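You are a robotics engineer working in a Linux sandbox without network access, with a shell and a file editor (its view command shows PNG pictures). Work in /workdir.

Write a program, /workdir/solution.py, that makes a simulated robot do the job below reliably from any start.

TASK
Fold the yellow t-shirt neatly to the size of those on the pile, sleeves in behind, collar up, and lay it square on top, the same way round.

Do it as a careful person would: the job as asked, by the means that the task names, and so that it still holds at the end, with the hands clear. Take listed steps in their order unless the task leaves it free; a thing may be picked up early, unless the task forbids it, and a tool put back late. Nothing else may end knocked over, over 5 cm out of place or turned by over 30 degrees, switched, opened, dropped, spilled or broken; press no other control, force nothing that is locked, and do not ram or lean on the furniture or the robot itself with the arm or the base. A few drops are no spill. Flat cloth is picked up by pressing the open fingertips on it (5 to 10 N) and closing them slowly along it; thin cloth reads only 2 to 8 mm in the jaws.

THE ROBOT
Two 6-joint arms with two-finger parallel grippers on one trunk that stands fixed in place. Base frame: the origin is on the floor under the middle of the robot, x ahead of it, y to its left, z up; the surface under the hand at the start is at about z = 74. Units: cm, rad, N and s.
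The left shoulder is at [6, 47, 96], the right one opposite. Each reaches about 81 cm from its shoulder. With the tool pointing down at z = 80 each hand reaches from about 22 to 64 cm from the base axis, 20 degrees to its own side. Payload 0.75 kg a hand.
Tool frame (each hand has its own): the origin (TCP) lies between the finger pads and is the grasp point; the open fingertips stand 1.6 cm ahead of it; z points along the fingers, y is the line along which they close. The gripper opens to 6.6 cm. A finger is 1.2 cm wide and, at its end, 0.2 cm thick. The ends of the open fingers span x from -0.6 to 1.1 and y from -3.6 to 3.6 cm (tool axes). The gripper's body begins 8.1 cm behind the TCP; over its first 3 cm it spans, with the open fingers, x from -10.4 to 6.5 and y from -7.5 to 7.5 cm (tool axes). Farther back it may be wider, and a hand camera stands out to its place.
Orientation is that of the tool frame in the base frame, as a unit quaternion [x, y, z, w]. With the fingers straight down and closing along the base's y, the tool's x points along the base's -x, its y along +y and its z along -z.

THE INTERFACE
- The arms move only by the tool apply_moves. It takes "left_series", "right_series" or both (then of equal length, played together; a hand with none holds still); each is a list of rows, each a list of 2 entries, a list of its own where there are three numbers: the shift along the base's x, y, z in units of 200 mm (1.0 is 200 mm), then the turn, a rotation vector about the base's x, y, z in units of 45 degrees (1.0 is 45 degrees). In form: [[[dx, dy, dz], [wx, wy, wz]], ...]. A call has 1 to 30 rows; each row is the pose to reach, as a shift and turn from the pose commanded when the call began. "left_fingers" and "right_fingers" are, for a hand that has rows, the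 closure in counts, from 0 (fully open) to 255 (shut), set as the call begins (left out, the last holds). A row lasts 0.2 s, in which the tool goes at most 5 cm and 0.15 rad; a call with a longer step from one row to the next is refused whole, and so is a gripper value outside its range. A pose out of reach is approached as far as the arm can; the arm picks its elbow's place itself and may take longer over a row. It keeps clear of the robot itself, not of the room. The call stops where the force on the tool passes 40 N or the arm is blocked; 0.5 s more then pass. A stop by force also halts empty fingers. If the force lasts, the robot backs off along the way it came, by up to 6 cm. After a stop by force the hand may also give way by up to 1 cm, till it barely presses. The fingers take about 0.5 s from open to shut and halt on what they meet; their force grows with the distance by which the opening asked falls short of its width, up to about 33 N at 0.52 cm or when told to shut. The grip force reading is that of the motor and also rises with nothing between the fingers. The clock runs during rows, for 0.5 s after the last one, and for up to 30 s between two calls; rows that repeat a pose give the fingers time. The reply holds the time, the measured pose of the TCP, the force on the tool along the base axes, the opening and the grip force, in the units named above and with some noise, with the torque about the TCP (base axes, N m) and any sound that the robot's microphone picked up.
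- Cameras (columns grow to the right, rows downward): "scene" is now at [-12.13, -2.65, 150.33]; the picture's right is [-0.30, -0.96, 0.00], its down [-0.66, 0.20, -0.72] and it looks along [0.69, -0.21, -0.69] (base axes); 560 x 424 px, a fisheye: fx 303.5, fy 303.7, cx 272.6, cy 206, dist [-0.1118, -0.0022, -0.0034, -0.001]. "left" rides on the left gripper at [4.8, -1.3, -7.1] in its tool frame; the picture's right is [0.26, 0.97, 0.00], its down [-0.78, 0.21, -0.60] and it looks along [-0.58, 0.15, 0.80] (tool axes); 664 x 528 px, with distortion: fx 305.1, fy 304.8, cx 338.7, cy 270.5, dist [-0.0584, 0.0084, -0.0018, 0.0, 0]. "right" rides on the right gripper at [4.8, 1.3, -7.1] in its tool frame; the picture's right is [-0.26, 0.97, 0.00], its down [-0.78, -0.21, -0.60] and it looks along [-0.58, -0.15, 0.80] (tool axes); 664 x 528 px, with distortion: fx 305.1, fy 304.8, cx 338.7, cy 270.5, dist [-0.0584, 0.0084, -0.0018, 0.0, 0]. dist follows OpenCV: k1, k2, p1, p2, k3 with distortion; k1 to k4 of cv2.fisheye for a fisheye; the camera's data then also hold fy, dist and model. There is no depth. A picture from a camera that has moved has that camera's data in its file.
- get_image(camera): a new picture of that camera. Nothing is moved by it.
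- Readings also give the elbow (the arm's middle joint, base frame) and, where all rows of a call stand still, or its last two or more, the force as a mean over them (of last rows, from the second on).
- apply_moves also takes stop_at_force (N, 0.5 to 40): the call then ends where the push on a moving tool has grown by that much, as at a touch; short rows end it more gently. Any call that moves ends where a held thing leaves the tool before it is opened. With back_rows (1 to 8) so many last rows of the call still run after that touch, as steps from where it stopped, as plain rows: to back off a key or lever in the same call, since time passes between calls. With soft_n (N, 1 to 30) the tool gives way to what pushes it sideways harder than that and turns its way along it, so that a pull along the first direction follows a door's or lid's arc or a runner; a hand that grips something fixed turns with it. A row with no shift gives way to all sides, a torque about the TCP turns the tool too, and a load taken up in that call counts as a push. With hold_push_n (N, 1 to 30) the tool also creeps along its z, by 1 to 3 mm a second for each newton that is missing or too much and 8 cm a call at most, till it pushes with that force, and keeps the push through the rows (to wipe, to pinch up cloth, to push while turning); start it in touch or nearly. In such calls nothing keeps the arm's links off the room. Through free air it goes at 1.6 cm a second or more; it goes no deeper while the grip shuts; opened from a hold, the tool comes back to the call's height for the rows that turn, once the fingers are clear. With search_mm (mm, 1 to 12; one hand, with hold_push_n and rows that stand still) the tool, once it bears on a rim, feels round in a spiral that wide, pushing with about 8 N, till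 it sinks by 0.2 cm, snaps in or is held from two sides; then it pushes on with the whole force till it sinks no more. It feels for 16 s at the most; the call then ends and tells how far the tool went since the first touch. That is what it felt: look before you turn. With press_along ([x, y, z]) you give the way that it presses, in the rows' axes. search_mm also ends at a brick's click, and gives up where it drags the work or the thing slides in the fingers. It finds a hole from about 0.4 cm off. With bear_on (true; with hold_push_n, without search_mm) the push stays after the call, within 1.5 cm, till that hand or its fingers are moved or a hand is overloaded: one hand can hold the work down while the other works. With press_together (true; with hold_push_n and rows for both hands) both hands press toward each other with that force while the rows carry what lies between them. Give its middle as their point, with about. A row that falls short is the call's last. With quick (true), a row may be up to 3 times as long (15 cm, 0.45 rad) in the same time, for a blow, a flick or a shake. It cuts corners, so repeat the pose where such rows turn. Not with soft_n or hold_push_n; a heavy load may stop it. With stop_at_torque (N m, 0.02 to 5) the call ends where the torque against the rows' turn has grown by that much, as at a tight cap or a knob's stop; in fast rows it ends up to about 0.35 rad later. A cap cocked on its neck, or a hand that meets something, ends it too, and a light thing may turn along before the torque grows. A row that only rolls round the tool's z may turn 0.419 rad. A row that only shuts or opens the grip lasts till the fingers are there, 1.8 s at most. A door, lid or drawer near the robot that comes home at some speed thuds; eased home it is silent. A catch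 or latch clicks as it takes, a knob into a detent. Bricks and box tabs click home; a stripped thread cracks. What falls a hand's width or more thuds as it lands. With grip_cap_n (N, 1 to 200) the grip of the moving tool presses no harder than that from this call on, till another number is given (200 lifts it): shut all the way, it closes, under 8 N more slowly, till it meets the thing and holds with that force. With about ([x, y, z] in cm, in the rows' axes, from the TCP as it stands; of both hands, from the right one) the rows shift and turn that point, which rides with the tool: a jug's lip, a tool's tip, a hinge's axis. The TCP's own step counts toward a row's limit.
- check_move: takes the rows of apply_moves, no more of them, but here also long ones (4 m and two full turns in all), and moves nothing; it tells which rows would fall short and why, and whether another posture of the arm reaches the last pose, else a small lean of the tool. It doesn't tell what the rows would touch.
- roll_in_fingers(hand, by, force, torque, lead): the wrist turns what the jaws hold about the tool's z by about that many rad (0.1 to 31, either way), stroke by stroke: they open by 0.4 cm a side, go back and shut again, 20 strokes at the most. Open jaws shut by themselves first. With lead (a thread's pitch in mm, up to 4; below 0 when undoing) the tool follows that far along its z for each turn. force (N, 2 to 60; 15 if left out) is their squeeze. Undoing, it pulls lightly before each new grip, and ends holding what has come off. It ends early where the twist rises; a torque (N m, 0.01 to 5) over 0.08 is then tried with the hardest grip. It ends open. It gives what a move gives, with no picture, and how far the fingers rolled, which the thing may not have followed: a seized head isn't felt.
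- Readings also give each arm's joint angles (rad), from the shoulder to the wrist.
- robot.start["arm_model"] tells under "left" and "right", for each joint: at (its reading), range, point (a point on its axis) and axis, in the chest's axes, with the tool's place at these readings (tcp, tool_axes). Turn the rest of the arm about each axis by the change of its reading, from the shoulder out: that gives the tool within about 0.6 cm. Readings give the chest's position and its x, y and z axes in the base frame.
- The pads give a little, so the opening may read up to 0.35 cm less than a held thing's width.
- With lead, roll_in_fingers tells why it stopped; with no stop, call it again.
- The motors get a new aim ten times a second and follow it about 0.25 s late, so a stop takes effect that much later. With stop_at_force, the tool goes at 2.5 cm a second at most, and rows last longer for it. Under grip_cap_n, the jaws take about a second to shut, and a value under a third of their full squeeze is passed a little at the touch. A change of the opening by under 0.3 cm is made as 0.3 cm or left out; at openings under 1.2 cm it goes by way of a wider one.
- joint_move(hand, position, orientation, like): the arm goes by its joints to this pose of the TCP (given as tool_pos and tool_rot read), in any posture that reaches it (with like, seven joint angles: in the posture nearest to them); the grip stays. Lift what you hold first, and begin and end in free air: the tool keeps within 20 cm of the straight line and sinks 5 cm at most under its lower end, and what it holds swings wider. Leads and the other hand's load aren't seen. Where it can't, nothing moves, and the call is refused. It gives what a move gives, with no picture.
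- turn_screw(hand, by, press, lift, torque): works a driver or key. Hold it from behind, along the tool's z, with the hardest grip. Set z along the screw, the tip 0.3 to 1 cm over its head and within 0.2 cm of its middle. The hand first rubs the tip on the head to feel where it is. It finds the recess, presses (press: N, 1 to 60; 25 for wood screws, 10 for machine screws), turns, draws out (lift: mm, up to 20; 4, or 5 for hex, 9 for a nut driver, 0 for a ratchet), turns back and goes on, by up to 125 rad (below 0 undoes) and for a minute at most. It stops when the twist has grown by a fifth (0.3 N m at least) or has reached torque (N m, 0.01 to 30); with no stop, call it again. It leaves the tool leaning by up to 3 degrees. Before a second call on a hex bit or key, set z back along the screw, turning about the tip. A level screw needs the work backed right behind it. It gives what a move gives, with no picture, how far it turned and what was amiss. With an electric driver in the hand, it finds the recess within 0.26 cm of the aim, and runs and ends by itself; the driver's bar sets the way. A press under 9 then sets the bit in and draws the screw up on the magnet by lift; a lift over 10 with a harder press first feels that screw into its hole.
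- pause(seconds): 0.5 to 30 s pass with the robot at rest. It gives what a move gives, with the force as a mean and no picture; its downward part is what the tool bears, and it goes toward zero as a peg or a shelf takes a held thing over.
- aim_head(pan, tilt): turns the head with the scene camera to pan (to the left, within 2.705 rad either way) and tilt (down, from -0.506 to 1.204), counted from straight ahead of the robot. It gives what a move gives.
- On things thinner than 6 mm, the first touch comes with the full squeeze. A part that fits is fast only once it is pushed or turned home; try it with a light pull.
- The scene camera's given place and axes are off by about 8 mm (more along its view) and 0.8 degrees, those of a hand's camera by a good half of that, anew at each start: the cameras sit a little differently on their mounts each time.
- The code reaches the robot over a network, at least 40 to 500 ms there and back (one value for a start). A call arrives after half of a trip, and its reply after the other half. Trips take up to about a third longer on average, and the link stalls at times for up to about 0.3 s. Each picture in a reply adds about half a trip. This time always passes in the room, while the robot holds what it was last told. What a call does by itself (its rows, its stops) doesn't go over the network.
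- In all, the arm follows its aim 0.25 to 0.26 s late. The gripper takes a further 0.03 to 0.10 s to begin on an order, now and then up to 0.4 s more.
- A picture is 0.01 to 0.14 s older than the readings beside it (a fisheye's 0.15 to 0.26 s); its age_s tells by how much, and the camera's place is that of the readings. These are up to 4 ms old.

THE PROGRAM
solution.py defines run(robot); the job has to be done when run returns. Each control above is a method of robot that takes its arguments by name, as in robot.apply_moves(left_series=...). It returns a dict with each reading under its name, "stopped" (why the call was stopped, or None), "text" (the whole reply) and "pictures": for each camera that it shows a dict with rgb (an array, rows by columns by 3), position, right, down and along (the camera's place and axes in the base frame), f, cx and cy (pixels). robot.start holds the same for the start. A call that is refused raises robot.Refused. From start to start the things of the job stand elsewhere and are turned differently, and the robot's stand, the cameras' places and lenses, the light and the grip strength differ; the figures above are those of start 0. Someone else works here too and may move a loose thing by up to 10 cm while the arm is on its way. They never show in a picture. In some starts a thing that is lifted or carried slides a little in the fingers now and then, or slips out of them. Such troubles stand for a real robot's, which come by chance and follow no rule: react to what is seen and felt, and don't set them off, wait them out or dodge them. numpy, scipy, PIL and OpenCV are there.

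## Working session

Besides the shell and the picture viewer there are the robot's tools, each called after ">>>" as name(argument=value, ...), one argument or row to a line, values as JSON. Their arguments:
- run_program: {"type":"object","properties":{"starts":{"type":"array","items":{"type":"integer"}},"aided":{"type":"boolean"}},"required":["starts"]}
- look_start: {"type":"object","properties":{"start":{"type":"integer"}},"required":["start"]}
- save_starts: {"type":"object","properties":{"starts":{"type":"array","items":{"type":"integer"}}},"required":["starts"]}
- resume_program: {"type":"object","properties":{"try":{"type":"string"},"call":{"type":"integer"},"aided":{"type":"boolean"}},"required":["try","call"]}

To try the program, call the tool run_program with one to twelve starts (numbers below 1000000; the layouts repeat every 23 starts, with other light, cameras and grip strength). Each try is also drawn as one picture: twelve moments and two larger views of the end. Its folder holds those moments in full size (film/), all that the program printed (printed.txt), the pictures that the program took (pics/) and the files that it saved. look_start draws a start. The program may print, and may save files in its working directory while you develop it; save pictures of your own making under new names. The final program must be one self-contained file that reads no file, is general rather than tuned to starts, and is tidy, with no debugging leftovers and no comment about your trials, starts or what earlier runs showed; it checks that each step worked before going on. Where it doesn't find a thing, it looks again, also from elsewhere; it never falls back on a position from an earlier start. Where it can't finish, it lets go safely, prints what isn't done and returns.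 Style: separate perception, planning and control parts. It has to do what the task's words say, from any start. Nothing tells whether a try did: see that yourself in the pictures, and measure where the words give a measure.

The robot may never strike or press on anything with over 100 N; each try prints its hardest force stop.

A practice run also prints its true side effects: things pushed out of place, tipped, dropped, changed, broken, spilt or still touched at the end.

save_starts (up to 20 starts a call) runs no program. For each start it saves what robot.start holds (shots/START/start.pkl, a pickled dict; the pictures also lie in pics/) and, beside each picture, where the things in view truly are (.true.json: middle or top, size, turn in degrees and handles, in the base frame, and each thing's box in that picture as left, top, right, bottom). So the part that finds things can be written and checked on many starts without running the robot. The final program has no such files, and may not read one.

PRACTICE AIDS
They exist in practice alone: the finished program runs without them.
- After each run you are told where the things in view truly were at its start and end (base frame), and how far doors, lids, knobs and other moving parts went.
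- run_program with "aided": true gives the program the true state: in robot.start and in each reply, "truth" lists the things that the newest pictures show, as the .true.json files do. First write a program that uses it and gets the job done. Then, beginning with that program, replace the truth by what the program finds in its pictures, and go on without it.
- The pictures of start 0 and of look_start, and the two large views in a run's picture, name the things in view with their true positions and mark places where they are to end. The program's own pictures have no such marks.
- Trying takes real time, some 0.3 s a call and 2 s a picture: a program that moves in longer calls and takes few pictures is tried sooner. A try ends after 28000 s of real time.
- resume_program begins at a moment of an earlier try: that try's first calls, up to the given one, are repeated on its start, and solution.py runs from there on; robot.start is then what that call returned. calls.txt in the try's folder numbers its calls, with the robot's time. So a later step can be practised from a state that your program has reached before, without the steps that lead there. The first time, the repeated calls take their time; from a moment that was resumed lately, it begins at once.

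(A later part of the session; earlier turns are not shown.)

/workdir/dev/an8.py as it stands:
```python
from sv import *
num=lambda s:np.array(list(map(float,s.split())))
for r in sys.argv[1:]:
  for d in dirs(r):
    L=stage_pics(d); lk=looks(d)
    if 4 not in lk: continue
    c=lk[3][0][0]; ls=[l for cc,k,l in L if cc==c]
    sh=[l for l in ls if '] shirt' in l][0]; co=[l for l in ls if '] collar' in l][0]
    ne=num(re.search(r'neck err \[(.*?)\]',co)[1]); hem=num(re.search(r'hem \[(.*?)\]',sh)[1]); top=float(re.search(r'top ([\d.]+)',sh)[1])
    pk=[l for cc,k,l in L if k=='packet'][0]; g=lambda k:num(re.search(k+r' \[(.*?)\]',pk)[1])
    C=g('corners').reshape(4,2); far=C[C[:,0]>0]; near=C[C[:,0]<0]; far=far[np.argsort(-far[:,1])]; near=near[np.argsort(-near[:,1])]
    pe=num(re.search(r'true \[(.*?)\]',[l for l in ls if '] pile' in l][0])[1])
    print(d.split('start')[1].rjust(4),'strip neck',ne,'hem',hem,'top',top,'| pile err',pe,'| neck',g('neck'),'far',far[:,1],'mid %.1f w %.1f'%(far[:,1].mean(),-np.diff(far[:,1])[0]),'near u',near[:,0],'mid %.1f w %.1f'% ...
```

```bash
cd /workdir; cat src/d_control.py src/e_job.py; cat dev/tail.py dev/w9.py dev/mk2.py
```

```text
# ---------------------------------------------------------------- control

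class Arm:
    """An arm's kinematics, its readings and what it was last told."""
    EASY_STRETCH, LONGEST_STRETCH = 57.5, 58.8
    FRICTION_LAG = np.radians([0.2, 1.0, 0.45, 0.3, 0.2, 0.15])

    def __init__(self, name, start):
        model, chest = start['arm_model'][name], np.array(start['chest position'])
        self.name = name
        self.joints = [i for i, axis in enumerate(model['axis']) if np.linalg.norm(axis) > 0.5]
        self.zero = np.array(model['at'])[self.joints]
        self.points = np.array(model['point'])[self.joints] + chest
        self.axes = np.array(model['axis'])[self.joints]
        self.axes /= np.linalg.norm(self.axes, axis=1)[:, None]
        self.tcp, self.tool_axes = np.array(model['tcp']) + chest, Rot.from_matrix(np.array(model['tool_axes']).T).as_matrix()
        self.shoulder, self.hand_length = self.points[1], np.linalg.norm(self.tcp - self.points[4])
        self.offsets, self.lag = np.zeros(6), np.zeros(6)
        self.read(start)
        self.settle(self.pose)

    def read(self, reply):
        self.reply = reply
        angles = np.array(reply[self.name + '_joint angles'])[self.joints]
        tool = np.array(reply[self.name + '_tool_pos']), Rot.from_quat(reply[self.name + '_tool_rot'])
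        self.pose = self.unwound(Pose.of_tool(*self.shifted(*tool, angles, self.offsets)))
        self.angles, self.width = angles + self.offsets, reply[self.name + '_gripper_width']

    def calibrate(self, offsets):
        """From now on take the joints to stand this far from their readings."""
        self.offsets = offsets
        self.read(self.reply)
        self.settle(self.pose)

    def wrist(self, pose):
        return pose.tcp - self.hand_length * pose.along - self.shoulder

    def stretch(self, pose):
        return np.linalg.norm(self.wrist(pose))

    def roll(self, pose):
        return wrap(pose.yaw - bearing(self.wrist(pose)))

    def unwound(self, pose):
        """The pose with its yaw counted so that the wrist passes none of its stops on the way to another."""
        return Pose(pose.p, bearing(self.wrist(pose)) + self.roll(pose), pose.lean)

    def within_reach(self, pose):
        """The pose, leant away from the shoulder as far as the arm's length asks."""
        straight = Pose(pose.p, pose.yaw, Pose.lean_towards(pose.p - self.shoulder))

        def excess(share):
            return self.stretch(pose.toward(straight, share)) - self.LONGEST_STRETCH

        if excess(0) <= 0:
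            return pose
        return straight if excess(1) >= 0 else pose.toward(straight, optimize.brentq(excess, 0, 1, xtol=0.003))

    def forward(self, angles):
        """The TCP, the tool's rotation and their Jacobian."""
        turned, shift, points, axes = np.eye(3), np.zeros(3), [], []
        for turn, axis, point in zip(Rot.from_rotvec(self.axes * (angles - self.zero)[:, None]).as_matrix(), self.axes, self.points):
            points.append(turned @ point + shift)
            axes.append(turned @ axis)
            shift, turned = shift + turned @ (point - turn @ point), turned @ turn
        tcp, axes = turned @ self.tcp + shift, np.array(axes)
        return tcp, Rot.from_matrix(turned @ self.tool_axes), np.vstack([np.cross(axes, tcp - np.array(points)).T, axes.T])

    def inverse(self, pose, angles):
        weight, wanted = np.array([1, 1, 1, 20, 20, 20.]), pose.rotation
        for _ in range(20):
            tcp, rotation, jacobian = self.forward(angles)
            error = np.r_[pose.tcp - tcp, (wanted * rotation.inv()).as_rotvec()] * weight
            if np.abs(error).max() < 0.01:
                break
            jacobian = jacobian * weight[:, None]
            step = np.linalg.solve(jacobian.T @ jacobian + 0.3 * np.eye(6), jacobian.T @ error)
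            angles = angles + step * min(1, 0.4 / np.abs(step).max())
        return angles

    def shifted(self, tcp, rotation, angles, change):
        """Where the tool gets by this change of the joints."""
        (p0, r0, _), (p1, r1, _) = self.forward(angles), self.forward(angles + change)
        return tcp + p1 - p0, r1 * r0.inv() * rotation

    def tip_shifts(self, pose):
        """The fingertips' shift for a radian of each joint."""
        jacobian = self.forward(self.inverse(pose, self.angles))[2]
        return jacobian[:3] + np.cross(jacobian[3:].T, TIP * pose.along).T

    def as_read(self, pose):
        return Pose.of_tool(*self.shifted(pose.tcp, pose.rotation, self.inverse(pose, self.angles), -self.offsets))

    def led(self, pose, angles):
        """The command under which the joints' offsets and friction leave the tool at the pose."""
        return self.shifted(pose.tcp, pose.rotation, angles, self.lag - self.offsets)

    def commands(self, path, pressing):
        angles, commands = self.inverse(self.goal, self.angles), [self.command]
        for pose in path:
            before, angles = angles, self.inverse(pose, angles)
            if not pressing:
                change = angles - before
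                self.lag = self.lag + (self.FRICTION_LAG * np.sign(change) - self.lag) * np.clip(np.abs(change) / np.radians(0.5), 0, 1)
            commands.append(self.led(pose, angles))
        return commands

    def settle(self, goal, pressing=False, stopped=False):
        """Take up where a call has left the arm, so that the next one makes up for its sag."""
        self.goal = goal
        if stopped:
            self.goal, self.lag = self.pose, np.zeros(6)
        elif pressing:
            sink = np.linalg.lstsq(self.forward(self.angles)[2], [0, 0, -0.5, 0, 0, 0], rcond=None)[0]
            self.lag = sink + self.FRICTION_LAG * np.clip(sink / np.radians(0.2), -1, 1)
            self.goal = Pose(self.pose.p, goal.yaw, goal.lean)
        self.command = self.led(self.pose, self.angles)


class Hands:
    """Moves and grips of both arms."""
    HELD = 0.17
    TRAVEL_HEIGHT, PUSH_HEIGHT = 85, 0.85

    def __init__(self, robot):
        self.robot = robot
        self.arms = {h: Arm(h, robot.start) for h in HANDS}

    @staticmethod
    def pressing(force):
        return dict(hold_push_n=force, press_along=[0, 0, -1])

    def goals(self, hands=HANDS):
        return {h: self.arms[h].goal for h in hands}

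    def play(self, paths, opening=None, **options):
        """Follow equally long paths, a row for each pose. Returns why that was cut short, or None."""
        pressing = 'hold_push_n' in options
        paths = {h: [self.arms[h].within_reach(pose) for pose in path] for h, path in paths.items()}
        commands = [self.arms[h].commands(path, pressing) for h, path in paths.items()]
        rows = []
        for before, after in zip(zip(*commands), list(zip(*commands))[1:]):
            steps = [(b[0] - a[0], (b[1] * a[1].inv()).as_rotvec()) for a, b in zip(before, after)]
            parts = 1 + int(max(max(np.linalg.norm(shift) / 4.95, np.linalg.norm(turn) / 0.148) for shift, turn in steps))
            rows += [[(p + shift * i / parts, Rot.from_rotvec(turn * i / parts) * r) for (p, r), (shift, turn) in zip(before, steps)]
                     for i in range(1, parts + 1)]
        if opening is not None:
            options.update({h + '_fingers': int(round(255 * (1 - opening / OPEN))) for h in paths})
        stopped = None
        while rows and not stopped:
            count = self.rows_in_call(rows, [self.arms[h].command[1] for h in paths])
            for h, series in zip(paths, zip(*rows[:count])):
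                p0, r0 = self.arms[h].command
                options[h + '_series'] = [[((p - p0) / 20).tolist(), ((r * r0.inv()).as_rotvec() / (np.pi / 4)).tolist()] for p, r in series]
                self.arms[h].command = series[-1]
            reply, rows = self.robot.apply_moves(**options), rows[count:]
            stopped = reply['stopped'] or next((f'{key}: {value}' for key, value in reply.items() if 'approached as far' in key), None)
        for h, arm in self.arms.items():
            arm.read(reply)
            if h in paths:
                arm.settle(paths[h][-1], pressing, stopped)
        return stopped

    @staticmethod
    def rows_in_call(rows, rotations):
        """As many as a call takes, short of half a turn."""
        for count, row in enumerate(rows[:30]):
            if any((r * r0.inv()).magnitude() > 2.9 for (_, r), r0 in zip(row, rotations)):
                return count
        return 30

    def follow(self, way, **options):
        """Go in straight lines by the way's poses, each with the length of a row; the hands arrive together."""
        now = self.goals(way[0][0])
        paths = {h: [] for h in now}
        for poses, stride in way:
            poses = {h: self.arms[h].unwound(pose) for h, pose in poses.items()}
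            count = 1 + int(max(max(np.linalg.norm(poses[h].tcp - now[h].tcp) / stride,
                                    np.hypot(poses[h].yaw - now[h].yaw, np.linalg.norm(poses[h].lean - now[h].lean)) / 7.7) for h in now))
            for h in now:
                paths[h] += [now[h].toward(poses[h], i / count) for i in range(1, count + 1)]
            now = poses
        return self.play(paths, **options)

    def stay(self, hands, rows, **options):
        return self.play({h: [self.arms[h].goal] * rows for h in hands}, **options)

    def near(self, poses, distance):
        return all(np.linalg.norm(self.arms[h].pose.p - pose.p) < distance for h, pose in poses.items())

    def thinner_than(self, thickness):
        """The hands that hold less cloth than this."""
        return [h for h, arm in self.arms.items() if arm.width < thickness]

    def travel(self, poses, opening=None, then=()):
        """Go to the poses over whatever lies on the table; hands that are in each other's way go one at a time."""
        way = [{h: pose.at(max(pose.p[2], self.TRAVEL_HEIGHT)) for h, pose in stage.items()} for stage in (self.goals(poses), poses)]
        stopped = self.follow([(stage, 4.5) for stage in way] + list(then or [(poses, 4.5)]), opening=opening)
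        if stopped and len(poses) > 1 and not then:
            for h in (*poses, *poses):
                if not self.near({h: poses[h]}, 4):
                    stopped = self.travel({h: poses[h]})
        return stopped

    def hover(self, grips, opening):
        """Bring the open fingertips to just over the cloth; tells whether they got there."""
        near = {h: pose.moved(z=0.6 + 0.6 * np.linalg.norm(pose.along[:2])) for h, pose in grips.items()}
        self.travel(grips, opening, [({h: pose.moved(z=3.3) for h, pose in near.items()}, 4.5), (near, 2.2)])
        return self.near(near, 2)

    def spread(self, hands, opening):
        """Open the fingers along the cloth, which flattens what they had gathered, and lift them off it."""
        self.stay(hands, 3, opening=opening, grip_cap_n=200, **self.pressing(3))
        self.follow([({h: pose.moved(z=1.8) for h, pose in self.goals(hands).items()}, 1.5)])

    def pinch(self, grips, force):
        """Press on the cloth and shut the fingers along it. Returns the grips at the height where that was."""
        self.play({h: [pose.at(self.arms[h].goal.p[2])] * 5 for h, pose in grips.items()}, **self.pressing(force))
        if self.stay(grips, 6, opening=0, grip_cap_n=30, **self.pressing(force)):
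            self.stay(grips, 5, opening=0)
        return {h: pose.at(self.arms[h].pose.p[2]) for h, pose in grips.items()}

    def pick_up(self, fold):
        """Pinch the cloth and try the hold; a hand that misses a layer tries again a little further on.

        Returns the rest of the fold's way, or None with the hands open and off the cloth.
        """
        grips, trying = dict(fold.grips), HANDS
        for wanted in (fold.thickness, fold.thickness, self.HELD, self.HELD):
            grips.update(self.pinch({h: grips[h] for h in trying}, fold.force))
            trying = self.thinner_than(wanted)
            if not trying:
                way = fold.way(grips)
                self.follow(way[:1])
                trying = self.thinner_than(0.85 * wanted)
                if not trying:
                    return way[1:]
                self.follow([({h: pose.moved(z=0.4) for h, pose in grips.items()}, 1.5)])
            self.spread(trying, fold.opening + 0.4)
            grips.update({h: grips[h].moved(fold.further[h]) for h in trying})
            self.follow([({h: grips[h].moved(z=z) for h in trying}, 1.2) for z in (1.8, 0.6)])
        self.spread(HANDS, fold.opening)
        return None

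    def carry(self, way):
        """Take the cloth along the way, one stretch to a call, so that the arms' sag is made up for as it changes."""
        for poses, stride in way:
            stopped = self.follow([(poses, stride)])
            if self.thinner_than(0.7 * self.HELD):
                raise Trouble('the shirt slipped out of a hand')
            if stopped and not self.near(poses, 4):
                raise Trouble(f'the shirt could not be carried on ({stopped})')

    def release(self, outward):
        """Open a little and slide off the fold that way."""
        self.stay(HANDS, 1, opening=2.8)
        self.follow([({h: pose.moved(far * outward, z) for h, pose in self.goals().items()}, stride) for far, z, stride in ((2.5, 0, 2.2), (3.5, 7, 4))])

    def shove(self, arm, stroke):
        """Feel for the table where the stroke begins, follow it just above, and draw back. Returns where the fingers got to."""
        start = stroke[0]
        self.travel({arm.name: start}, OPEN, [({arm.name: start.moved(-unit(start.yaw), 5)}, 4.5), ({arm.name: start}, 2)])
        self.stay([arm.name], 5, **self.pressing(2))
        level = np.clip(arm.pose.p[2], TABLE - 0.5, TABLE + 0.6) + self.PUSH_HEIGHT
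        for pose in stroke:
            if self.follow([({arm.name: pose.at(level)}, 1.3)]):
                break
        reached = arm.pose
        self.follow([({arm.name: arm.goal.moved(-far * unit(arm.goal.yaw), z)}, 2.5) for far, z in ((1.5, 0.5), (2.5, 8))])
        return reached

    def pat(self, arm, stroke):
        start, end = stroke
        self.travel({arm.name: start}, 5.5, [({arm.name: start.moved(z=4)}, 4.5), ({arm.name: start}, 2)])
        self.follow([({arm.name: end}, 1.0)])
        self.follow([({arm.name: start}, 2), ({arm.name: start.moved(z=8)}, 4)])


# ---------------------------------------------------------------- the job

class Job:
    PUSHER = 'right'

    def __init__(self, robot):
        self.robot, self.hands = robot, Hands(robot)
        self.arms = self.hands.arms
        self.correction = np.zeros(6)
        self.pile, self.pile_outline, self.pile_level = None, outline_of(FOLDED), TABLE + 3.3

    def camera(self):
        return Camera(self.robot.get_image(camera='scene')['pictures']['scene'], self.correction)

    def look(self, left_yaw, right_yaw):
        """The camera's picture with both hands out of the way, turned as they are needed next."""
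        self.hands.travel(parked({'left': left_yaw, 'right': right_yaw}), 5)
        return self.camera()

    def see_pile(self, camera):
        self.pile = find_pile(TopView(camera, self.pile_level), self.pile_outline, self.pile)
        return self.pile

    def calibrate(self):
        """Find how the head's camera sits and how far the joints are off, from where it shows the fingertips."""
        self.robot.aim_head(pan=0.0, tilt=0.9)
        upright = {h: arm.tip_shifts(Pose([40, SIDE[h] * 20, 82], 0)) for h, arm in self.arms.items()}
        sightings = []
        for poses in tour_for_calibration():
            self.hands.follow([(poses, 4.5), (poses, 4.5)], opening=0)
            camera = self.camera()
            for h, arm in self.arms.items():
                pixel = find_fingertip(camera, arm.pose)
                if pixel is not None:
                    sightings.append((h, camera.picture, arm.pose.p + arm.pose.rotation.apply([0.3, 0, -0.2]), arm.tip_shifts(arm.pose), pixel))
        if len(sightings) < 5:
            raise Trouble('the camera does not show the fingertips')
        self.correction, offsets = fit_calibration(sightings, upright)
        for h, arm in self.arms.items():
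            arm.calibrate(offsets[h])

    def fold(self, yaws, plan):
        """Look, pinch where the plan says unless something has moved meanwhile, try the hold, carry and let go."""
        for _ in range(4):
            camera = self.look(*yaws)
            view = TopView(camera)
            fold = plan(camera, view)
            if not self.hands.hover(fold.grips, fold.opening) or TopView(self.camera()).new_cloth(view) > 15:
                continue
            way = self.hands.pick_up(fold)
            if way:
                self.hands.carry(way)
                self.hands.release(fold.outward)
                return fold
        raise Trouble('the cloth could not be pinched up')

    def turn_over(self):
        def plan(camera, view):
            shirt = find_shirt(view, range(-180, 180, 6))
            inside = HALF_WIDTH - TurnOver.ASIDE
            hem = {h: find_hem_corner(view, shirt, SIDE[h], inside, LENGTH).at(0, -SIDE[h] * inside) for h in HANDS}
            if min(point[0] for point in hem.values()) < DrawOut.HEM_AT - 0.6:
                return DrawOut(self.arms, shirt, hem)
            return TurnOver(self.arms, shirt, hem, self.see_pile(camera))

        for _ in range(4):
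            fold = self.fold((-90, 90), plan)
            if isinstance(fold, TurnOver):
                return fold.heading
        raise Trouble('the hem could not be drawn into reach')

    def fold_first_side(self, heading):
        def plan(_, view):
            shirt = find_shirt(view, heading + np.arange(-30, 31, 6), (), FACE_UP_LENGTH)
            return FirstSide(self.arms, find_collar(view, shirt), find_hem_corner(view, shirt, 1, HALF_WIDTH - CREASE_AT_HEM, FACE_UP_LENGTH))

        return self.fold((heading - 180, heading), plan).heading

    def fold_second_side(self, heading):
        def plan(_, view):
            shirt = find_shirt(view, heading + np.arange(-30, 31, 6), (1,), FACE_UP_LENGTH)
            return SecondSide(self.arms, shirt, find_hem_corner(view, shirt, -1, HALF_WIDTH - CREASE_AT_HEM, FACE_UP_LENGTH))

        return self.fold((heading, heading + 150), plan).heading

    def lay_on_pile(self, heading):
        def plan(camera, _):
            return OntoPile(self.arms, *find_strip(TopView(camera, TABLE + 1), heading + np.arange(-30, 31, 6)), self.see_pile(camera))

        self.fold((heading - 90, heading + 90), plan)

    def slide_pile(self, misplacement):
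        """Push the pile, a stretch at a time, till it is misplaced no more. How the fingers sat on a side in one push serves the next."""
        arm, sides = self.arms[self.PUSHER], {0: (10.2, 0), 90: (9.1, 0), 180: (9.8, 0), -90: (8.9, 0)}
        for count in range(8):
            if misplacement(self.pile).max() < 0.3 * max(0, count - 2):
                break
            push = plan_push(arm, self.pile, misplacement, sides)
            if push is None:
                break
            travel, before = push.length if push.length < 14 else min(18, 0.65 * push.length), self.pile
            fingers = self.hands.shove(arm, push.stroke(arm, travel))
            self.pile = push.pile_after(travel)
            ahead = self.see_pile(self.look(self.arms['left'].goal.yaw, arm.goal.yaw)).moved(turn=push.way)
            if np.linalg.norm(ahead.origin - before.origin) > 1.5:
                sides[push.way] = (np.clip(-ahead.local(fingers.p[:2])[0], 8.5, 11.5), np.clip(wrap(fingers.yaw - ahead.heading), -10, 10))
            else:
                sides[push.way] = (push.depth - 0.8, push.twist)

    def do(self):
        self.calibrate()
        heading = self.fold_second_side(self.fold_first_side(self.turn_over()))
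        home = self.see_pile(self.look(heading - 90, self.pile.heading + 90))
        self.slide_pile(lambda pile: OntoPile.misplacement(self.arms, pile))
        self.lay_on_pile(heading)
        self.pile_level += 0.7
        self.pile_outline = outline_about(TopView(self.look(-60, self.pile.heading + 90), self.pile_level), self.pile)
        self.square_up()
        self.pile_outline = outline_about(TopView(self.look(-60, self.pile.heading - 90), self.pile_level), self.pile)
        self.slide_pile(lambda pile: np.abs(home.offset(pile)) / [1, 1, 4] - 1.9)

    def square_up(self):
        for side in (-1, 1):
            self.hands.pat(self.arms[self.PUSHER], squaring(self.pile, side))


def run(robot):
    try:
        Job(robot).do()
    except Trouble as trouble:
        print('Not done:', trouble)


# ================= development only
import traceback
np.set_printoptions(precision=1, suppress=True, linewidth=200)
STATE = {'clock': 0, 'truth': None, 'pic': -1, 'calls': 0}
def log(*a):
    with open('log.txt', 'a') as f: print(f"[{STATE['clock']:.0f} c{STATE['calls']}]", *a, file=f)

class Proxy:
    def __init__(self, robot): self._r = robot; self.start = robot.start; self.Refused = robot.Refused
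    def __getattr__(self, name):
        f = getattr(self._r, name)
        def call(**kw):
            r = f(**kw); STATE['calls'] += 1; STATE['clock'] = r.get('clock', STATE['clock'])
            if name == 'get_image' and r.get('truth'): STATE['truth'] = r['truth']
            return r
        return call

def true_things():
    t = STATE['truth'] or []
    shirt = [x for x in t if x['name'] == 'yellow t-shirt']
    slabs = sorted([x for x in t if x['name'] != 'yellow t-shirt' and 'shirt' in x['name']], key=lambda x: -x['centre'][2])
    return (shirt[0] if shirt else None), slabs

def fs(f): return f'({f.origin[0]:.1f},{f.origin[1]:.1f},{f.heading:.0f})'
def wrapf(owner, name, after):
    f = owner[name] if isinstance(owner, dict) else getattr(owner, name)
    def g(*a, **k):
        r = f(*a, **k); after(r, *a, **k); return r
    if isinstance(owner, dict): owner[name] = g
    else: setattr(owner, name, g)

def state(hands):
    return ' | '.join(f"{h[0]} {a.pose.p} e{a.pose.p - a.goal.p} y{a.pose.yaw:.0f} l{np.hypot(*a.pose.lean):.0f} w{a.width}" for h, a in hands.arms.items())
def on_shirt(r, *a, **k):
    s, _ = true_things()
    log('shirt', fs(r), 'share %.2f' % STATE['share'], *(['neck err', r.moved(-0.7).local(s['neck'][:2]), 'top', s['top_z'], 'hem', r.local(np.array(s['own_corners'])[:2, :2]).ravel()] if s else []))
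def on_pile(r, *a, **k):
    _, slabs = true_things()
    log('pile', fs(r), *[f"true {r.offset(Frame(s['centre'][:2], s['yaw'] + 90))}" for s in slabs])
G = globals()
wrapf(G, 'find_shirt', on_shirt); wrapf(G, 'find_pile', on_pile)
def on_collar(r, *a):
    s, _ = true_things(); log('collar', fs(r), *(['neck err', r.moved(-0.7).local(s['neck'][:2])] if s else []))
wrapf(G, 'find_collar', on_collar); wrapf(G, 'find_strip', lambda r, *a: (on_collar(r[0]), log('width', round(r[1], 1))))
wrapf(G, 'find_hem_corner', lambda r, v, shirt, *a: log('corner', shirt.local(r.origin)))
wrapf(Hands, 'spread', lambda r, self, hands, *a: log('spread', hands))
wrapf(Hands, 'pick_up', lambda r, self, fold: log('picked', type(fold).__name__, bool(r), *[a.width for a in self.arms.values()]))
wrapf(TopView, 'fit', lambda r, *a: STATE.update(share=r[1]))
wrapf(Hands, 'shove', lambda r, self, arm, stroke: log('shoved', r.p, round(r.yaw), 'aim', stroke[-1].p))
wrapf(G, 'plan_push', lambda p, *a: log('push', p and f'way {p.way} len {p.length:.1f} drift {p.drift:.0f} turn {p.bend * p.length:.0f} aside {p.aside:.1f} lean {np.hypot(*p.stroke(a[0], 1)[0].lean):.0f} side {np.array(a[-1][p.way])}'))
wrapf(Hands, 'play', lambda r, self, *a, **k: r and log('STOP', r.replace('out of reach, approached as far as the arm can', '')[:150], state(self)))
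wrapf(Hands, 'pinch', lambda r, self, *a: log('pinch', state(self)))
wrapf(Hands, 'carry', lambda r, self, *a: log('laid', state(self)))
wrapf(TopView, 'new_cloth', lambda r, *a: r > 2 and log('new cloth', r))


def onplane(cam, uv, z):
    p = cam.picture; K = np.array([[p['f'], 0, p['cx']], [0, p['fy'], p['cy']], [0, 0, 1]])
    n = cv2.fisheye.undistortPoints(np.asarray(uv, float).reshape(-1, 1, 2), K, np.array(p['dist'], float)).reshape(-1, 2)
    d = np.c_[n, np.ones(len(n))] @ cam.axes
    return cam.place + d * ((z - cam.place[2]) / d[:, 2:])

def truth_correction(pic, t):
    cam0 = Camera(pic); v = TopView(cam0); sp = np.array([.8, .8, .8, .014, .014, .014])
    c = np.array(t['own_corners'])[:, :2]; tf = Frame((c[0] + c[1]) / 2, bearing(c[1] - c[0]) - 90).moved(LENGTH)
    o = outline_of(PATTERN); o = o[v.sample(v.hidden, tf.at(*o.T)) < 0.5]; o = o[tf.at(*o.T)[:, 0] > 25]
    P = np.c_[tf.at(*o.T), np.full(len(o), 74.55)]
    res = lambda x: np.r_[v.sample(v.depth, onplane(cam0, Camera(pic, x * sp).pixel(P), v.z)[:, :2]) / 0.8, x]
    x = np.zeros(6)
    for f in (3, 0.7): x = least_squares(res, x, 0.05, loss='soft_l1', f_scale=f).x
    return x * sp

def on_calibrated(r, job):
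    if USE_TRUTH:
        pic = job.look(-90, 90).picture; s, _ = true_things()
        if s:
            x = truth_correction(pic, s); P = np.array([[30, 10, 74.5], [55, 10, 74.5], [37, -17, 74.5], [45, -45, 74.5]])
            d = onplane(Camera(pic, job.correction), Camera(pic, x).pixel(P), 74.5) - P
            log('calibration error', d[:, :2].ravel(), 'raw', (onplane(Camera(pic), Camera(pic, x).pixel(P), 74.5) - P)[:, :2].ravel())
            np.save('corr_true.npy', x)
            
    np.save('corr.npy', job.correction)
wrapf(Job, 'calibrate', on_calibrated)
wrapf(G, 'fit_calibration', lambda r, s, u: log('calibrated', len(s), r[0] * [1, 1, 1, 57, 57, 57], *[np.degrees(o) for o in r[1].values()]))
def on_outline(r, view, frame):
    s, slabs = true_things(); log('outline', r.min(0), r.max(0))
    if s:
        top = Frame(slabs[0]['centre'][:2], slabs[0]['yaw'] + 90)
        log('packet neck', top.local(s['neck'][:2]), 'centre', top.local(s['centre'][:2]), 'corners', top.local(np.array(s['corners'])[:, :2]).ravel(), 'hem', top.local(np.array(s['own_corners'])[:2, :2]).ravel(), 'top', s['top_z'], 'pile moved', frame.offset(top))
wrapf(G, 'outline_about', on_outline)

def close_up(job):
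    hands, p = job.hands, job.pile
    hands.travel({'right': Pose(xyz(p.at(1), 101), p.heading, -20 * p.u)}, OPEN)
    pic = job.robot.get_image(camera='right')['pictures']['right']; arm = hands.arms['right']; r = arm.reply
    import pickle
    pickle.dump(dict(pic=pic, read=(r['right_tool_pos'], r['right_tool_rot']), true=(arm.pose.tcp, arm.pose.rotation.as_quat()), things=true_things(), pile=(*p.origin, p.heading)), open('close.pkl', 'wb'))

def run(robot):
    pan = robot.start['head pan, tilt']
    v = min(KEYS, key=lambda e: abs(e[0] - pan[0]) + abs(e[1] - pan[1]))[2]
    G.update(variant(v)); log('variant', v, variant(v))
    job = Job(Proxy(robot))
    try:
        job.do(); job.see_pile(job.look(-60, job.arms['right'].goal.yaw))
        s, slabs = true_things()
        if s:
            top = Frame(slabs[0]['centre'][:2], slabs[0]['yaw'] + 90)
            log('END neck', top.local(s['neck'][:2]), 'centre', top.local(s['centre'][:2]), 'corners', top.local(np.array(s['corners'])[:, :2]).ravel(), 'top', s['top_z'])
        close_up(job)
    except Exception:
        log('Traceback', traceback.format_exc()[-200:] if 'Trouble' in traceback.format_exc() else traceback.format_exc()[-700:])
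USE_TRUTH = True
def variant(v):
    first, last = (((25.7, 26.5, -41), (54.5, -1.5, -45)), ((28.3, 26, -47), (53.5, -3.8, -50)))[v % 2]
    TurnOver.FIRST, TurnOver.LAST = Frame(first[:2], first[2]), Frame(last[:2], last[2])
    return dict(V=v, HEM_BITE=(3.3, 4.3)[v // 2 % 2], CREASE_AT_COLLAR=(7.5, 8.4)[v // 6], CREASE_AT_HEM=6.4)
#---
old_close_up = close_up
def close_up(job):
    old_close_up(job)
    if V not in (0, 1): return
    H = job.hands
    def poses(x, z, pitch, heading=0):
        f = Frame((x, -18), heading)
        return {h: Pose(xyz(f.at(0, SIDE[h] * 5), z), heading - SIDE[h] * 90, -SIDE[h] * 35 * f.v + pitch * f.u) for h in HANDS}
    H.travel(poses(32, 92, 0), (2.8, 0.5)[V])
    for z, pitch in ((80.5, 0), (81.5, 0), (82.5, 0), (83.5, 0), (80.5, -10), (80.5, -20), (81.5, -15)):
        series = {}
        for h in HANDS:
            arm = H.arms[h]; p0, r0 = arm.command; series[h + '_series'] = []
            for x in (24, 23, 22, 21, 20, 19, 18):
                q = poses(x, z, pitch)[h]
                p, r = arm.led(q, arm.inverse(q, arm.angles)); series[h + '_series'].append([((p - p0) / 20).tolist(), ((r * r0.inv()).as_rotvec() / (np.pi / 4)).tolist()])
        try: text = job.robot.check_move(**series)['text']
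        except Exception as e: text = 'ERR ' + str(e)
        import re
        log('CHECK', z, pitch, re.findall(r'(\w+) hand would fall short: row (\d).*?short by ([\d.]+)', text))
"""mk2.py variant.py start... : builds solution.py from src + development tail"""
import sys, pickle, glob
tab=[(*pickle.load(open(f'/workdir/shots/{s}/start.pkl','rb'))['head pan, tilt'],i) for i,s in enumerate(sys.argv[2:])]
src=''.join(open(f).read() for f in sorted(glob.glob('/workdir/src/[a-e]_*.py')))
open('/workdir/solution.py','w').write(src+open('/workdir/dev/tail.py').read()+f'\nKEYS={tab}\n'+open(sys.argv[1]).read())
print(len({t[:2] for t in tab}),'distinct keys')
```

```bash
cd /workdir; python dev/an8.py 032; for s in 10 12; do echo == $s; cat runs/*_start$s/log.txt >/dev/null; d=$(ls -d runs/*_start$s | tail -1); echo $d; cut -c1-230 $d/log.txt; done
```

```text
   0 strip neck [-0.2  1.4] hem [-38.6   2.7 -35.8  -2.5] top 76.3 | pile err [ 0.1 -0.5 -0.2] | neck [8.8 5.4] far [12.4 -7.2] mid 2.6 w 19.6 near u [-11.3  -8.8] mid -0.5 w 13.9 hem [ 4.3 10.6  4.8 -8. ]
   2 strip neck [0.3 1.2] hem [-36.3   1.6 -36.5  -4.2] top 76.9 | pile err [ 0.2 -0.1 -0.4] | neck [10.1  1.1] far [10.1 -7.6] mid 1.2 w 17.7 near u [ -9.2 -10.4] mid 0.4 w 13.4 hem [ 0.9  4.5  3.8 -5.5]
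   3 strip neck [0.1 0.4] hem [-38.4   1.2 -37.5  -2. ] top 76.6 | pile err [ 0.1 -0.6 -0.2] | neck [10.3  0.5] far [ 9.1 -9.7] mid -0.3 w 18.8 near u [-9.4 -9.7] mid 1.2 w 12.6 hem [ 7.1  5.4  4.8 -3.6]
   5 strip neck [-0.1  0.9] hem [-38.3   0.8 -37.3   0.8] top 76.9 | pile err [-0.2 -0.4  0.4] | neck [8.9 1.8] far [ 9.8 -9.6] mid 0.1 w 19.4 near u [-10.6 -10.1] mid -0.4 w 12.0 hem [ 6.9  4.8  5.  -5.8]
  10 strip neck [-2.9  0.5] hem [-37.4  -0.6 -36.8  -0.5] top 77.0 | pile err [ 0.  -0.1 -0.2] | neck [6.8 0.4] far [ 8.3 -7.8] mid 0.3 w 16.1 near u [-10.8  -9.3] mid -0.7 w 13.4 hem [ 8.2  7.5  9.  -5. ]
  12 strip neck [-0.5 -0.7] hem [-37.7   0.4 -37.2   1.9] top 76.5 | pile err [-0.4 -0.2 -0.1] | neck [ 7.  -3.2] far [  7.9 -10.3] mid -1.2 w 18.2 near u [-10.6 -11.3] mid -0.1 w 13.1 hem [ 6.3  4.1  5.6 -1.3]
  13 strip neck [0.2 0.8] hem [-38.1   1.9 -37.3  -0.6] top 76.4 | pile err [ 0.2 -0.3 -0.5] | neck [9.4 2.6] far [11.7 -9.8] mid 0.9 w 21.5 near u [-10.3  -9.4] mid -0.0 w 15.5 hem [ 4.6  3.1  4.9 -5.6]
  15 strip neck [-5.3  0.8] hem [-37.7  -3.9 -35.4  -4.6] top 79.8 | pile err [0.1 0.1 0.6] | neck [6.2 2.6] far [10.7 -8.4] mid 1.1 w 19.1 near u [-10.6  -6. ] mid -1.3 w 15.7 hem [ 5.2 -1.7  6.6 -9.3]
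  17 strip neck [-2.6  0.1] hem [-37.2  -0.1 -36.5  -2.9] top 76.9 | pile err [0.3 0.2 0.1] | neck [6.4 0.3] far [ 6.8 -9.7] mid -1.4 w 16.5 near u [-10.1  -9.6] mid -0.5 w 15.1 hem [ 9.2  5.4  8.2 -5.8]
  20 strip neck [-0.6  1.1] hem [-37.7   0.  -36.2  -0.4] top 76.4 | pile err [-2.5 12.7 22.6] | neck [  6.2 -13.8] far [ -6.6 -23.6] mid -15.1 w 17.0 near u [ -8.7 -15. ] mid -8.2 w 12.4 hem [  5.3 -10.9  -0.  -18. ]
  21 strip neck [0.5 0. ] hem [-37.4  -1.2 -38.2   0.1] top 76.5 | pile err [ 0.  -0.4 -0.8] | neck [ 9.7 -0.1] far [ 10.4 -10.2] mid 0.1 w 20.6 near u [-10.3  -9.6] mid 0.0 w 13.0 hem [ 5.9  4.8  5.3 -3.2]
== 10
runs/032_start10
[0 c0] variant 5 {'V': 5, 'HEM_BITE': 3.3, 'CREASE_AT_COLLAR': 7.5, 'CREASE_AT_HEM': 6.4}
[14 c9] calibrated 8 [ 0.3  0.2 -0.5  0.   0.3 -0.5] [ 1.1 -0.1  0.7 -2.2 -2.2  0. ] [ 1.6  0.1  0.1 -3.3 -0.7  0. ]
[18 c11] calibration error [ 0.2  0.   0.4  0.1  0.2  0.   0.2 -0. ] raw [ 0.6  0.9  0.7  0.8  0.3  1.  -0.1  1.3]
[20 c13] shirt (60.5,13.3,-3) share 1.00 neck err [-0.4  0. ] top 74.8 hem [-39.6 -15.1 -39.6  14.9]
[20 c13] corner [-39.2  15. ]
[20 c13] corner [-39.2 -15.1]
[31 c17] pinch l [32.8 26.5 74.1] e[0. 0. 0.] y-93 l0 w0.73 | r [31.3  3.4 74.4] e[0. 0. 0.] y87 l0 w0.42
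[32 c18] picked DrawOut True 0.33 0.37
[34 c19] laid l [34.5 26.4 75.3] e[-0.  0.  0.] y-93 l0 w0.33 | r [34.7  3.3 75.7] e[0.  0.  0.1] y87 l0 w0.37
[41 c23] shirt (58.5,14.0,-2) share 0.94 neck err [-0.4  0. ] top 77.6 hem [-31.5 -15.6 -33.6  14.2]
[41 c23] corner [-33.4  14.5]
[41 c23] corner [-31.7 -15.1]
[41 c23] pile (34.6,-26.6,9) true [ 0.  -0.3 -0.3] true [ 0.7 -0.6 -2.3]
[51 c27] pinch l [26.8 27.7 74.1] e[0. 0. 0.] y-92 l0 w0.22 | r [27.7  2.1 74.4] e[0. 0. 0.] y87 l0 w0.33
[53 c28] picked TurnOver True 0.22 0.33
[71 c35] laid l [63.5  4.8 75.5] e[-0.1  0.1 -0.5] y-140 l36 w0.2 | r [ 43.2 -12.3  75.9] e[-0.2 -0.  -0.1] y40 l0 w0.33
[79 c39] shirt (29.3,22.4,133) share 0.95 neck err [0.1 0.8] top 76.5 hem [-37.7  14.6 -38.2 -13.8]
[79 c39] collar (29.4,23.4,136) neck err [-0.5  1.6]
[79 c39] corner [-38.5  14.5]
[89 c43] pinch l [27.5 14.6 74.3] e[0. 0. 0.] y-46 l8 w0.33 | r [48.9 -7.1 74.3] e[0. 0. 0.] y134 l5 w0.4
[90 c44] picked FirstSide True 0.33 0.37
[113 c53] laid l [56.1 23.5 74.7] e[-0.4  0.  -0.7] y-163 l1 w0.33 | r [26.7 14.4 75.1] e[-0.  -0.  -0.2] y17 l20 w0.35
[124 c58] shirt (61.7,19.1,15) share 0.74 neck err [-1.2 -0.1] top 76.7 hem [-37.4   0.5 -38.7 -10.6]
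[124 c58] corner [-39.  -12.8]
[134 c62] pinch l [59.4 10.4 74.5] e[0. 0. 0.] y15 l34 w0.4 | r [28.3  5.8 74.4] e[0. 0. 0.] y195 l6 w0.37
[136 c63] picked SecondSide True 0.4 0.35
[143 c66] laid l [58.8 10.9 75.1] e[-0.2 -0.  -0.1] y15 l34 w0.4 | r [28.1  5.7 74.9] e[-0.1 -0.3 -0.3] y196 l6 w0.35
[150 c70] pile (34.6,-26.6,9) true [ 0.  -0.2 -0.4] true [ 0.7 -0.6 -2.4]
[150 c70] push way 90 len 3.8 drift -2 turn -2 aside 1.2 lean 26 side [9.1 0. ]
[162 c76] shoved [ 34.8 -32.1  76. ] 97 aim [ 34.1 -32.   74.9]
[164 c78] pile (34.3,-23.2,7) true [ 0.  -0.1 -0.2] true [ 0.6 -0.5 -2.2]
[167 c80] shirt (62.5,17.4,11) share 0.82 neck err [-1.1  0.5] top 77.0 hem [-37.4  -0.6 -36.8  -0.5]
[167 c80] collar (64.3,17.7,11) neck err [-2.9  0.5]
[167 c80] width 14.4
[167 c80] pile (34.3,-23.2,7) true [ 0.  -0.1 -0.2] true [ 0.6 -0.5 -2.2]
[177 c84] pinch l [44.6 18.2 74.7] e[0. 0. 0.] y-79 l35 w0.44 | r [46.1  9.9 75.2] e[0. 0. 0.] y91 l49 w0.86
[180 c86] spread ['left']
[185 c89] pinch l [44.6 18.2 74.7] e[0. 0. 0.] y-79 l35 w0.53 | r [46.1  9.9 75.2] e[ 0.  0. -0.] y91 l49 w0.84
[187 c90] picked OntoPile True 0.46 0.79
[201 c96] laid l [ 26.1 -19.2  80.6] e[0.  0.4 0.2] y-83 l35 w0.44 | r [ 27.3 -29.   81.3] e[ 0.1 -0.1  0.2] y97 l35 w0.79
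[209 c100] outline [-10.6 -10. ] [10.4  9.1]
[209 c100] packet neck [6.8 0.4] centre [-1.5  0.1] corners [  7.7   8.3 -10.8   6.   -9.3  -7.4   7.7  -7.8] hem [ 8.2  7.5  9.  -5. ] top 83.1 pile moved [ 0.  -0.1 -0.2]
[232 c109] outline [-10.6 -10. ] [10.4  9.1]
[232 c109] packet neck [6.8 0.4] centre [-1.5  0.1] corners [  7.7   8.3 -10.8   6.   -9.3  -7.4   7.7  -7.8] hem [ 8.2  7.5  9.  -5. ] top 83.1 pile moved [ 0.  -0.1 -0.2]
[232 c109] push way -90 len 2.7 drift 0 turn 0 aside -0.0 lean 26 side [8.9 0. ]
[244 c115] shoved [ 33.5 -16.7  75.7] -83 aim [ 33.5 -17.   74.9]
[248 c117] pile (34.2,-25.3,4) true [ 0.  -0.3  0.9] true [ 0.8 -0.1 -0.1]
[250 c119] pile (34.2,-25.3,4) true [ 0.  -0.3  0.9] true [ 0.8 -0.1 -0.1]
[250 c119] END neck [6.8 0.2] centre [-1.5  0. ] corners [  7.7   8.3 -10.7   6.   -9.3  -7.4   7.6  -7.9] top 83.1
== 12
runs/032_start12
[0 c0] variant 6 {'V': 6, 'HEM_BITE': 4.3, 'CREASE_AT_COLLAR': 8.4, 'CREASE_AT_HEM': 6.4}
[12 c9] calibrated 8 [-0.1 -0.3  1.2  0.9 -0.8 -0.4] [-0.4 -0.2  0.1  0.5 -0.1 -0. ] [-1.7  1.  -1.1  2.7  1.3  0. ]
[16 c11] calibration error [0.2 0.2 0.6 0.5 0.4 0.1 0.8 0. ] raw [-1.8 -1.  -1.7 -1.2 -1.9 -1.2 -1.9 -1.6]
[17 c13] shirt (64.9,-10.7,0) share 1.00 neck err [-0.6 -0.3] top 74.8 hem [-39.9 -15.2 -39.7  15. ]
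[17 c13] corner [-39.7  15. ]
[17 c13] corner [-39.7 -15.1]
[17 c13] pile (35.6,-45.6,0) true [-0.5 -0.3 -0.2] true [ 0.1 -0.9 -3.2]
[25 c17] pinch l [26.4  2.2 74.1] e[0. 0. 0.] y-89 l1 w0.23 | r [ 26.7 -24.   73.8] e[0. 0. 0.] y90 l0 w0.3
[27 c18] picked TurnOver True 0.2 0.3
[44 c25] laid l [63.5  7.8 75.6] e[-0.4 -0.  -0.4] y-135 l30 w0.2 | r [ 45.  -11.1  75.8] e[-0.2 -0.2 -0.2] y45 l0 w0.28
[51 c29] shirt (28.9,23.4,136) share 0.97 neck err [0.2 0.8] top 77.1 hem [-37.4  14.9 -38.2 -13.6]
[51 c29] collar (28.4,23.5,132) neck err [-0.2  0.4]
[51 c29] corner [-38.7  14.4]
[59 c33] pinch l [25.3 14.5 74.2] e[0. 0. 0.] y-38 l2 w0.4 | r [49.6 -4.5 73.6] e[0. 0. 0.] y142 l10 w0.3
[60 c34] picked FirstSide True 0.38 0.3
[80 c43] laid l [56.4 23.6 75. ] e[-0.1  0.1 -0.4] y-163 l1 w0.38 | r [26.7 14.2 75.1] e[ 0.1 -0.2 -0.3] y16 l20 w0.28
[90 c48] shirt (60.5,17.7,12) share 0.91 neck err [-0.8 -0. ] top 76.4 hem [-38.1  -0.1 -39.2 -13.9]
[90 c48] corner [-39.2 -14.1]
[99 c52] pinch l [57.9  8.4 74.7] e[0. 0. 0.] y12 l34 w0.42 | r [27.7  5.2 73.4] e[0. 0. 0.] y192 l6 w0.38
[100 c53] picked SecondSide True 0.4 0.38
[106 c56] laid l [57.3  9.1 75.3] e[-0.2  0.2 -0.2] y12 l34 w0.4 | r [27.4  5.1 74. ] e[-0.  -0.3 -0.3] y192 l6 w0.38
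[113 c60] pile (35.6,-45.6,0) true [-0.5 -0.3 -0.2] true [ 0.1 -0.9 -3.2]
[113 c60] push way 90 len 23.1 drift 0 turn 6 aside -0.5 lean 26 side [9.1 0. ]
[127 c69] shoved [ 36.1 -39.6  75.2] 94 aim [ 36.1 -39.6  74.9]
[129 c71] pile (34.6,-30.3,10) true [-0.6 -0.2 -0.5] true [ 0.2 -0.3 -3.5]
[129 c71] push way 90 len 8.6 drift -1 turn -7 aside 1.6 lean 26 side [ 9.4 -5.1]
[141 c78] shoved [ 32.8 -31.4  75.2] 87 aim [ 32.7 -31.2  74.9]
[143 c80] pile (34.2,-22.3,5) true [-0.4 -0.2 -0.1] true [ 0.2 -0.5 -3.1]
[145 c82] shirt (61.0,16.3,11) share 0.84 neck err [-1.  -0.8] top 76.5 hem [-37.7   0.4 -37.2   1.9]
[145 c82] collar (60.6,16.1,10) neck err [-0.5 -0.7]
[145 c82] width 14.7
[145 c82] pile (34.2,-22.3,5) true [-0.4 -0.2 -0.1] true [ 0.2 -0.5 -3.1]
[154 c86] pinch l [40.7 17.3 74.9] e[0. 0. 0.] y-79 l35 w0.62 | r [42.7  8.4 74.1] e[0. 0. 0.] y100 l38 w0.6
[159 c90] spread ['right']
[164 c93] pinch l [40.5 17.4 75.3] e[-0.  0. -0.] y-79 l35 w0.6 | r [42.5  8.8 74. ] e[0. 0. 0.] y100 l38 w0.62
[165 c94] picked OntoPile True 0.6 0.62
[178 c100] laid l [ 26.  -17.7  80.4] e[-0.2  0.4 -0.3] y-85 l35 w0.53 | r [ 26.9 -27.7  80.1] e[-0.1  0.   0.3] y95 l35 w0.62
[185 c104] outline [-10.9 -11.1] [9.1 9.1]
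[185 c104] packet neck [ 7.  -3.2] centre [-2.1 -0.6] corners [  6.3   7.9 -10.6   6.4 -11.3  -6.7   6.2 -10.3] hem [ 6.3  4.1  5.6 -1.3] top 82.1 pile moved [-0.4 -0.2 -0.1]
[205 c113] outline [-10.9 -10.4] [9.1 9.4]
[205 c113] packet neck [ 7.  -3.2] centre [-2.  -0.7] corners [  6.4   7.9 -10.5   6.4 -11.4  -6.7   6.  -10.4] hem [ 6.4  4.1  5.7 -1.4] top 82.1 pile moved [-0.5  0.2  0.9]
[205 c113] push way -90 len 22.6 drift -0 turn -2 aside 0.2 lean 26 side [8.9 0. ]
[219 c121] shoved [ 35.1 -27.8  75.1] -86 aim [ 34.9 -28.1  74.9]
[221 c123] pile (35.8,-37.3,5) true [-0.3  0.5 -1. ] true [ 0.3  0.8 -1. ]
[221 c123] push way -90 len 7.7 drift -0 turn -2 aside 0.5 lean 26 side [ 9.5 -1.1]
[233 c130] shoved [ 36.4 -35.2  75.4] -88 aim [ 36.3 -35.5  74.9]
[235 c132] pile (36.5,-44.7,3) true [-0.4  0.8  0.1] true [ 0.2  1.  -0.9]
[236 c134] pile (36.5,-44.7,3) true [-0.4  0.8 -0.2] true [ 0.2  1.  -1.2]
[236 c134] END neck [ 6.8 -3.8] centre [-2.3 -1.2] corners [  6.1   7.4 -10.7   6.  -11.7  -7.2   5.9 -10.7] top 82.1
```

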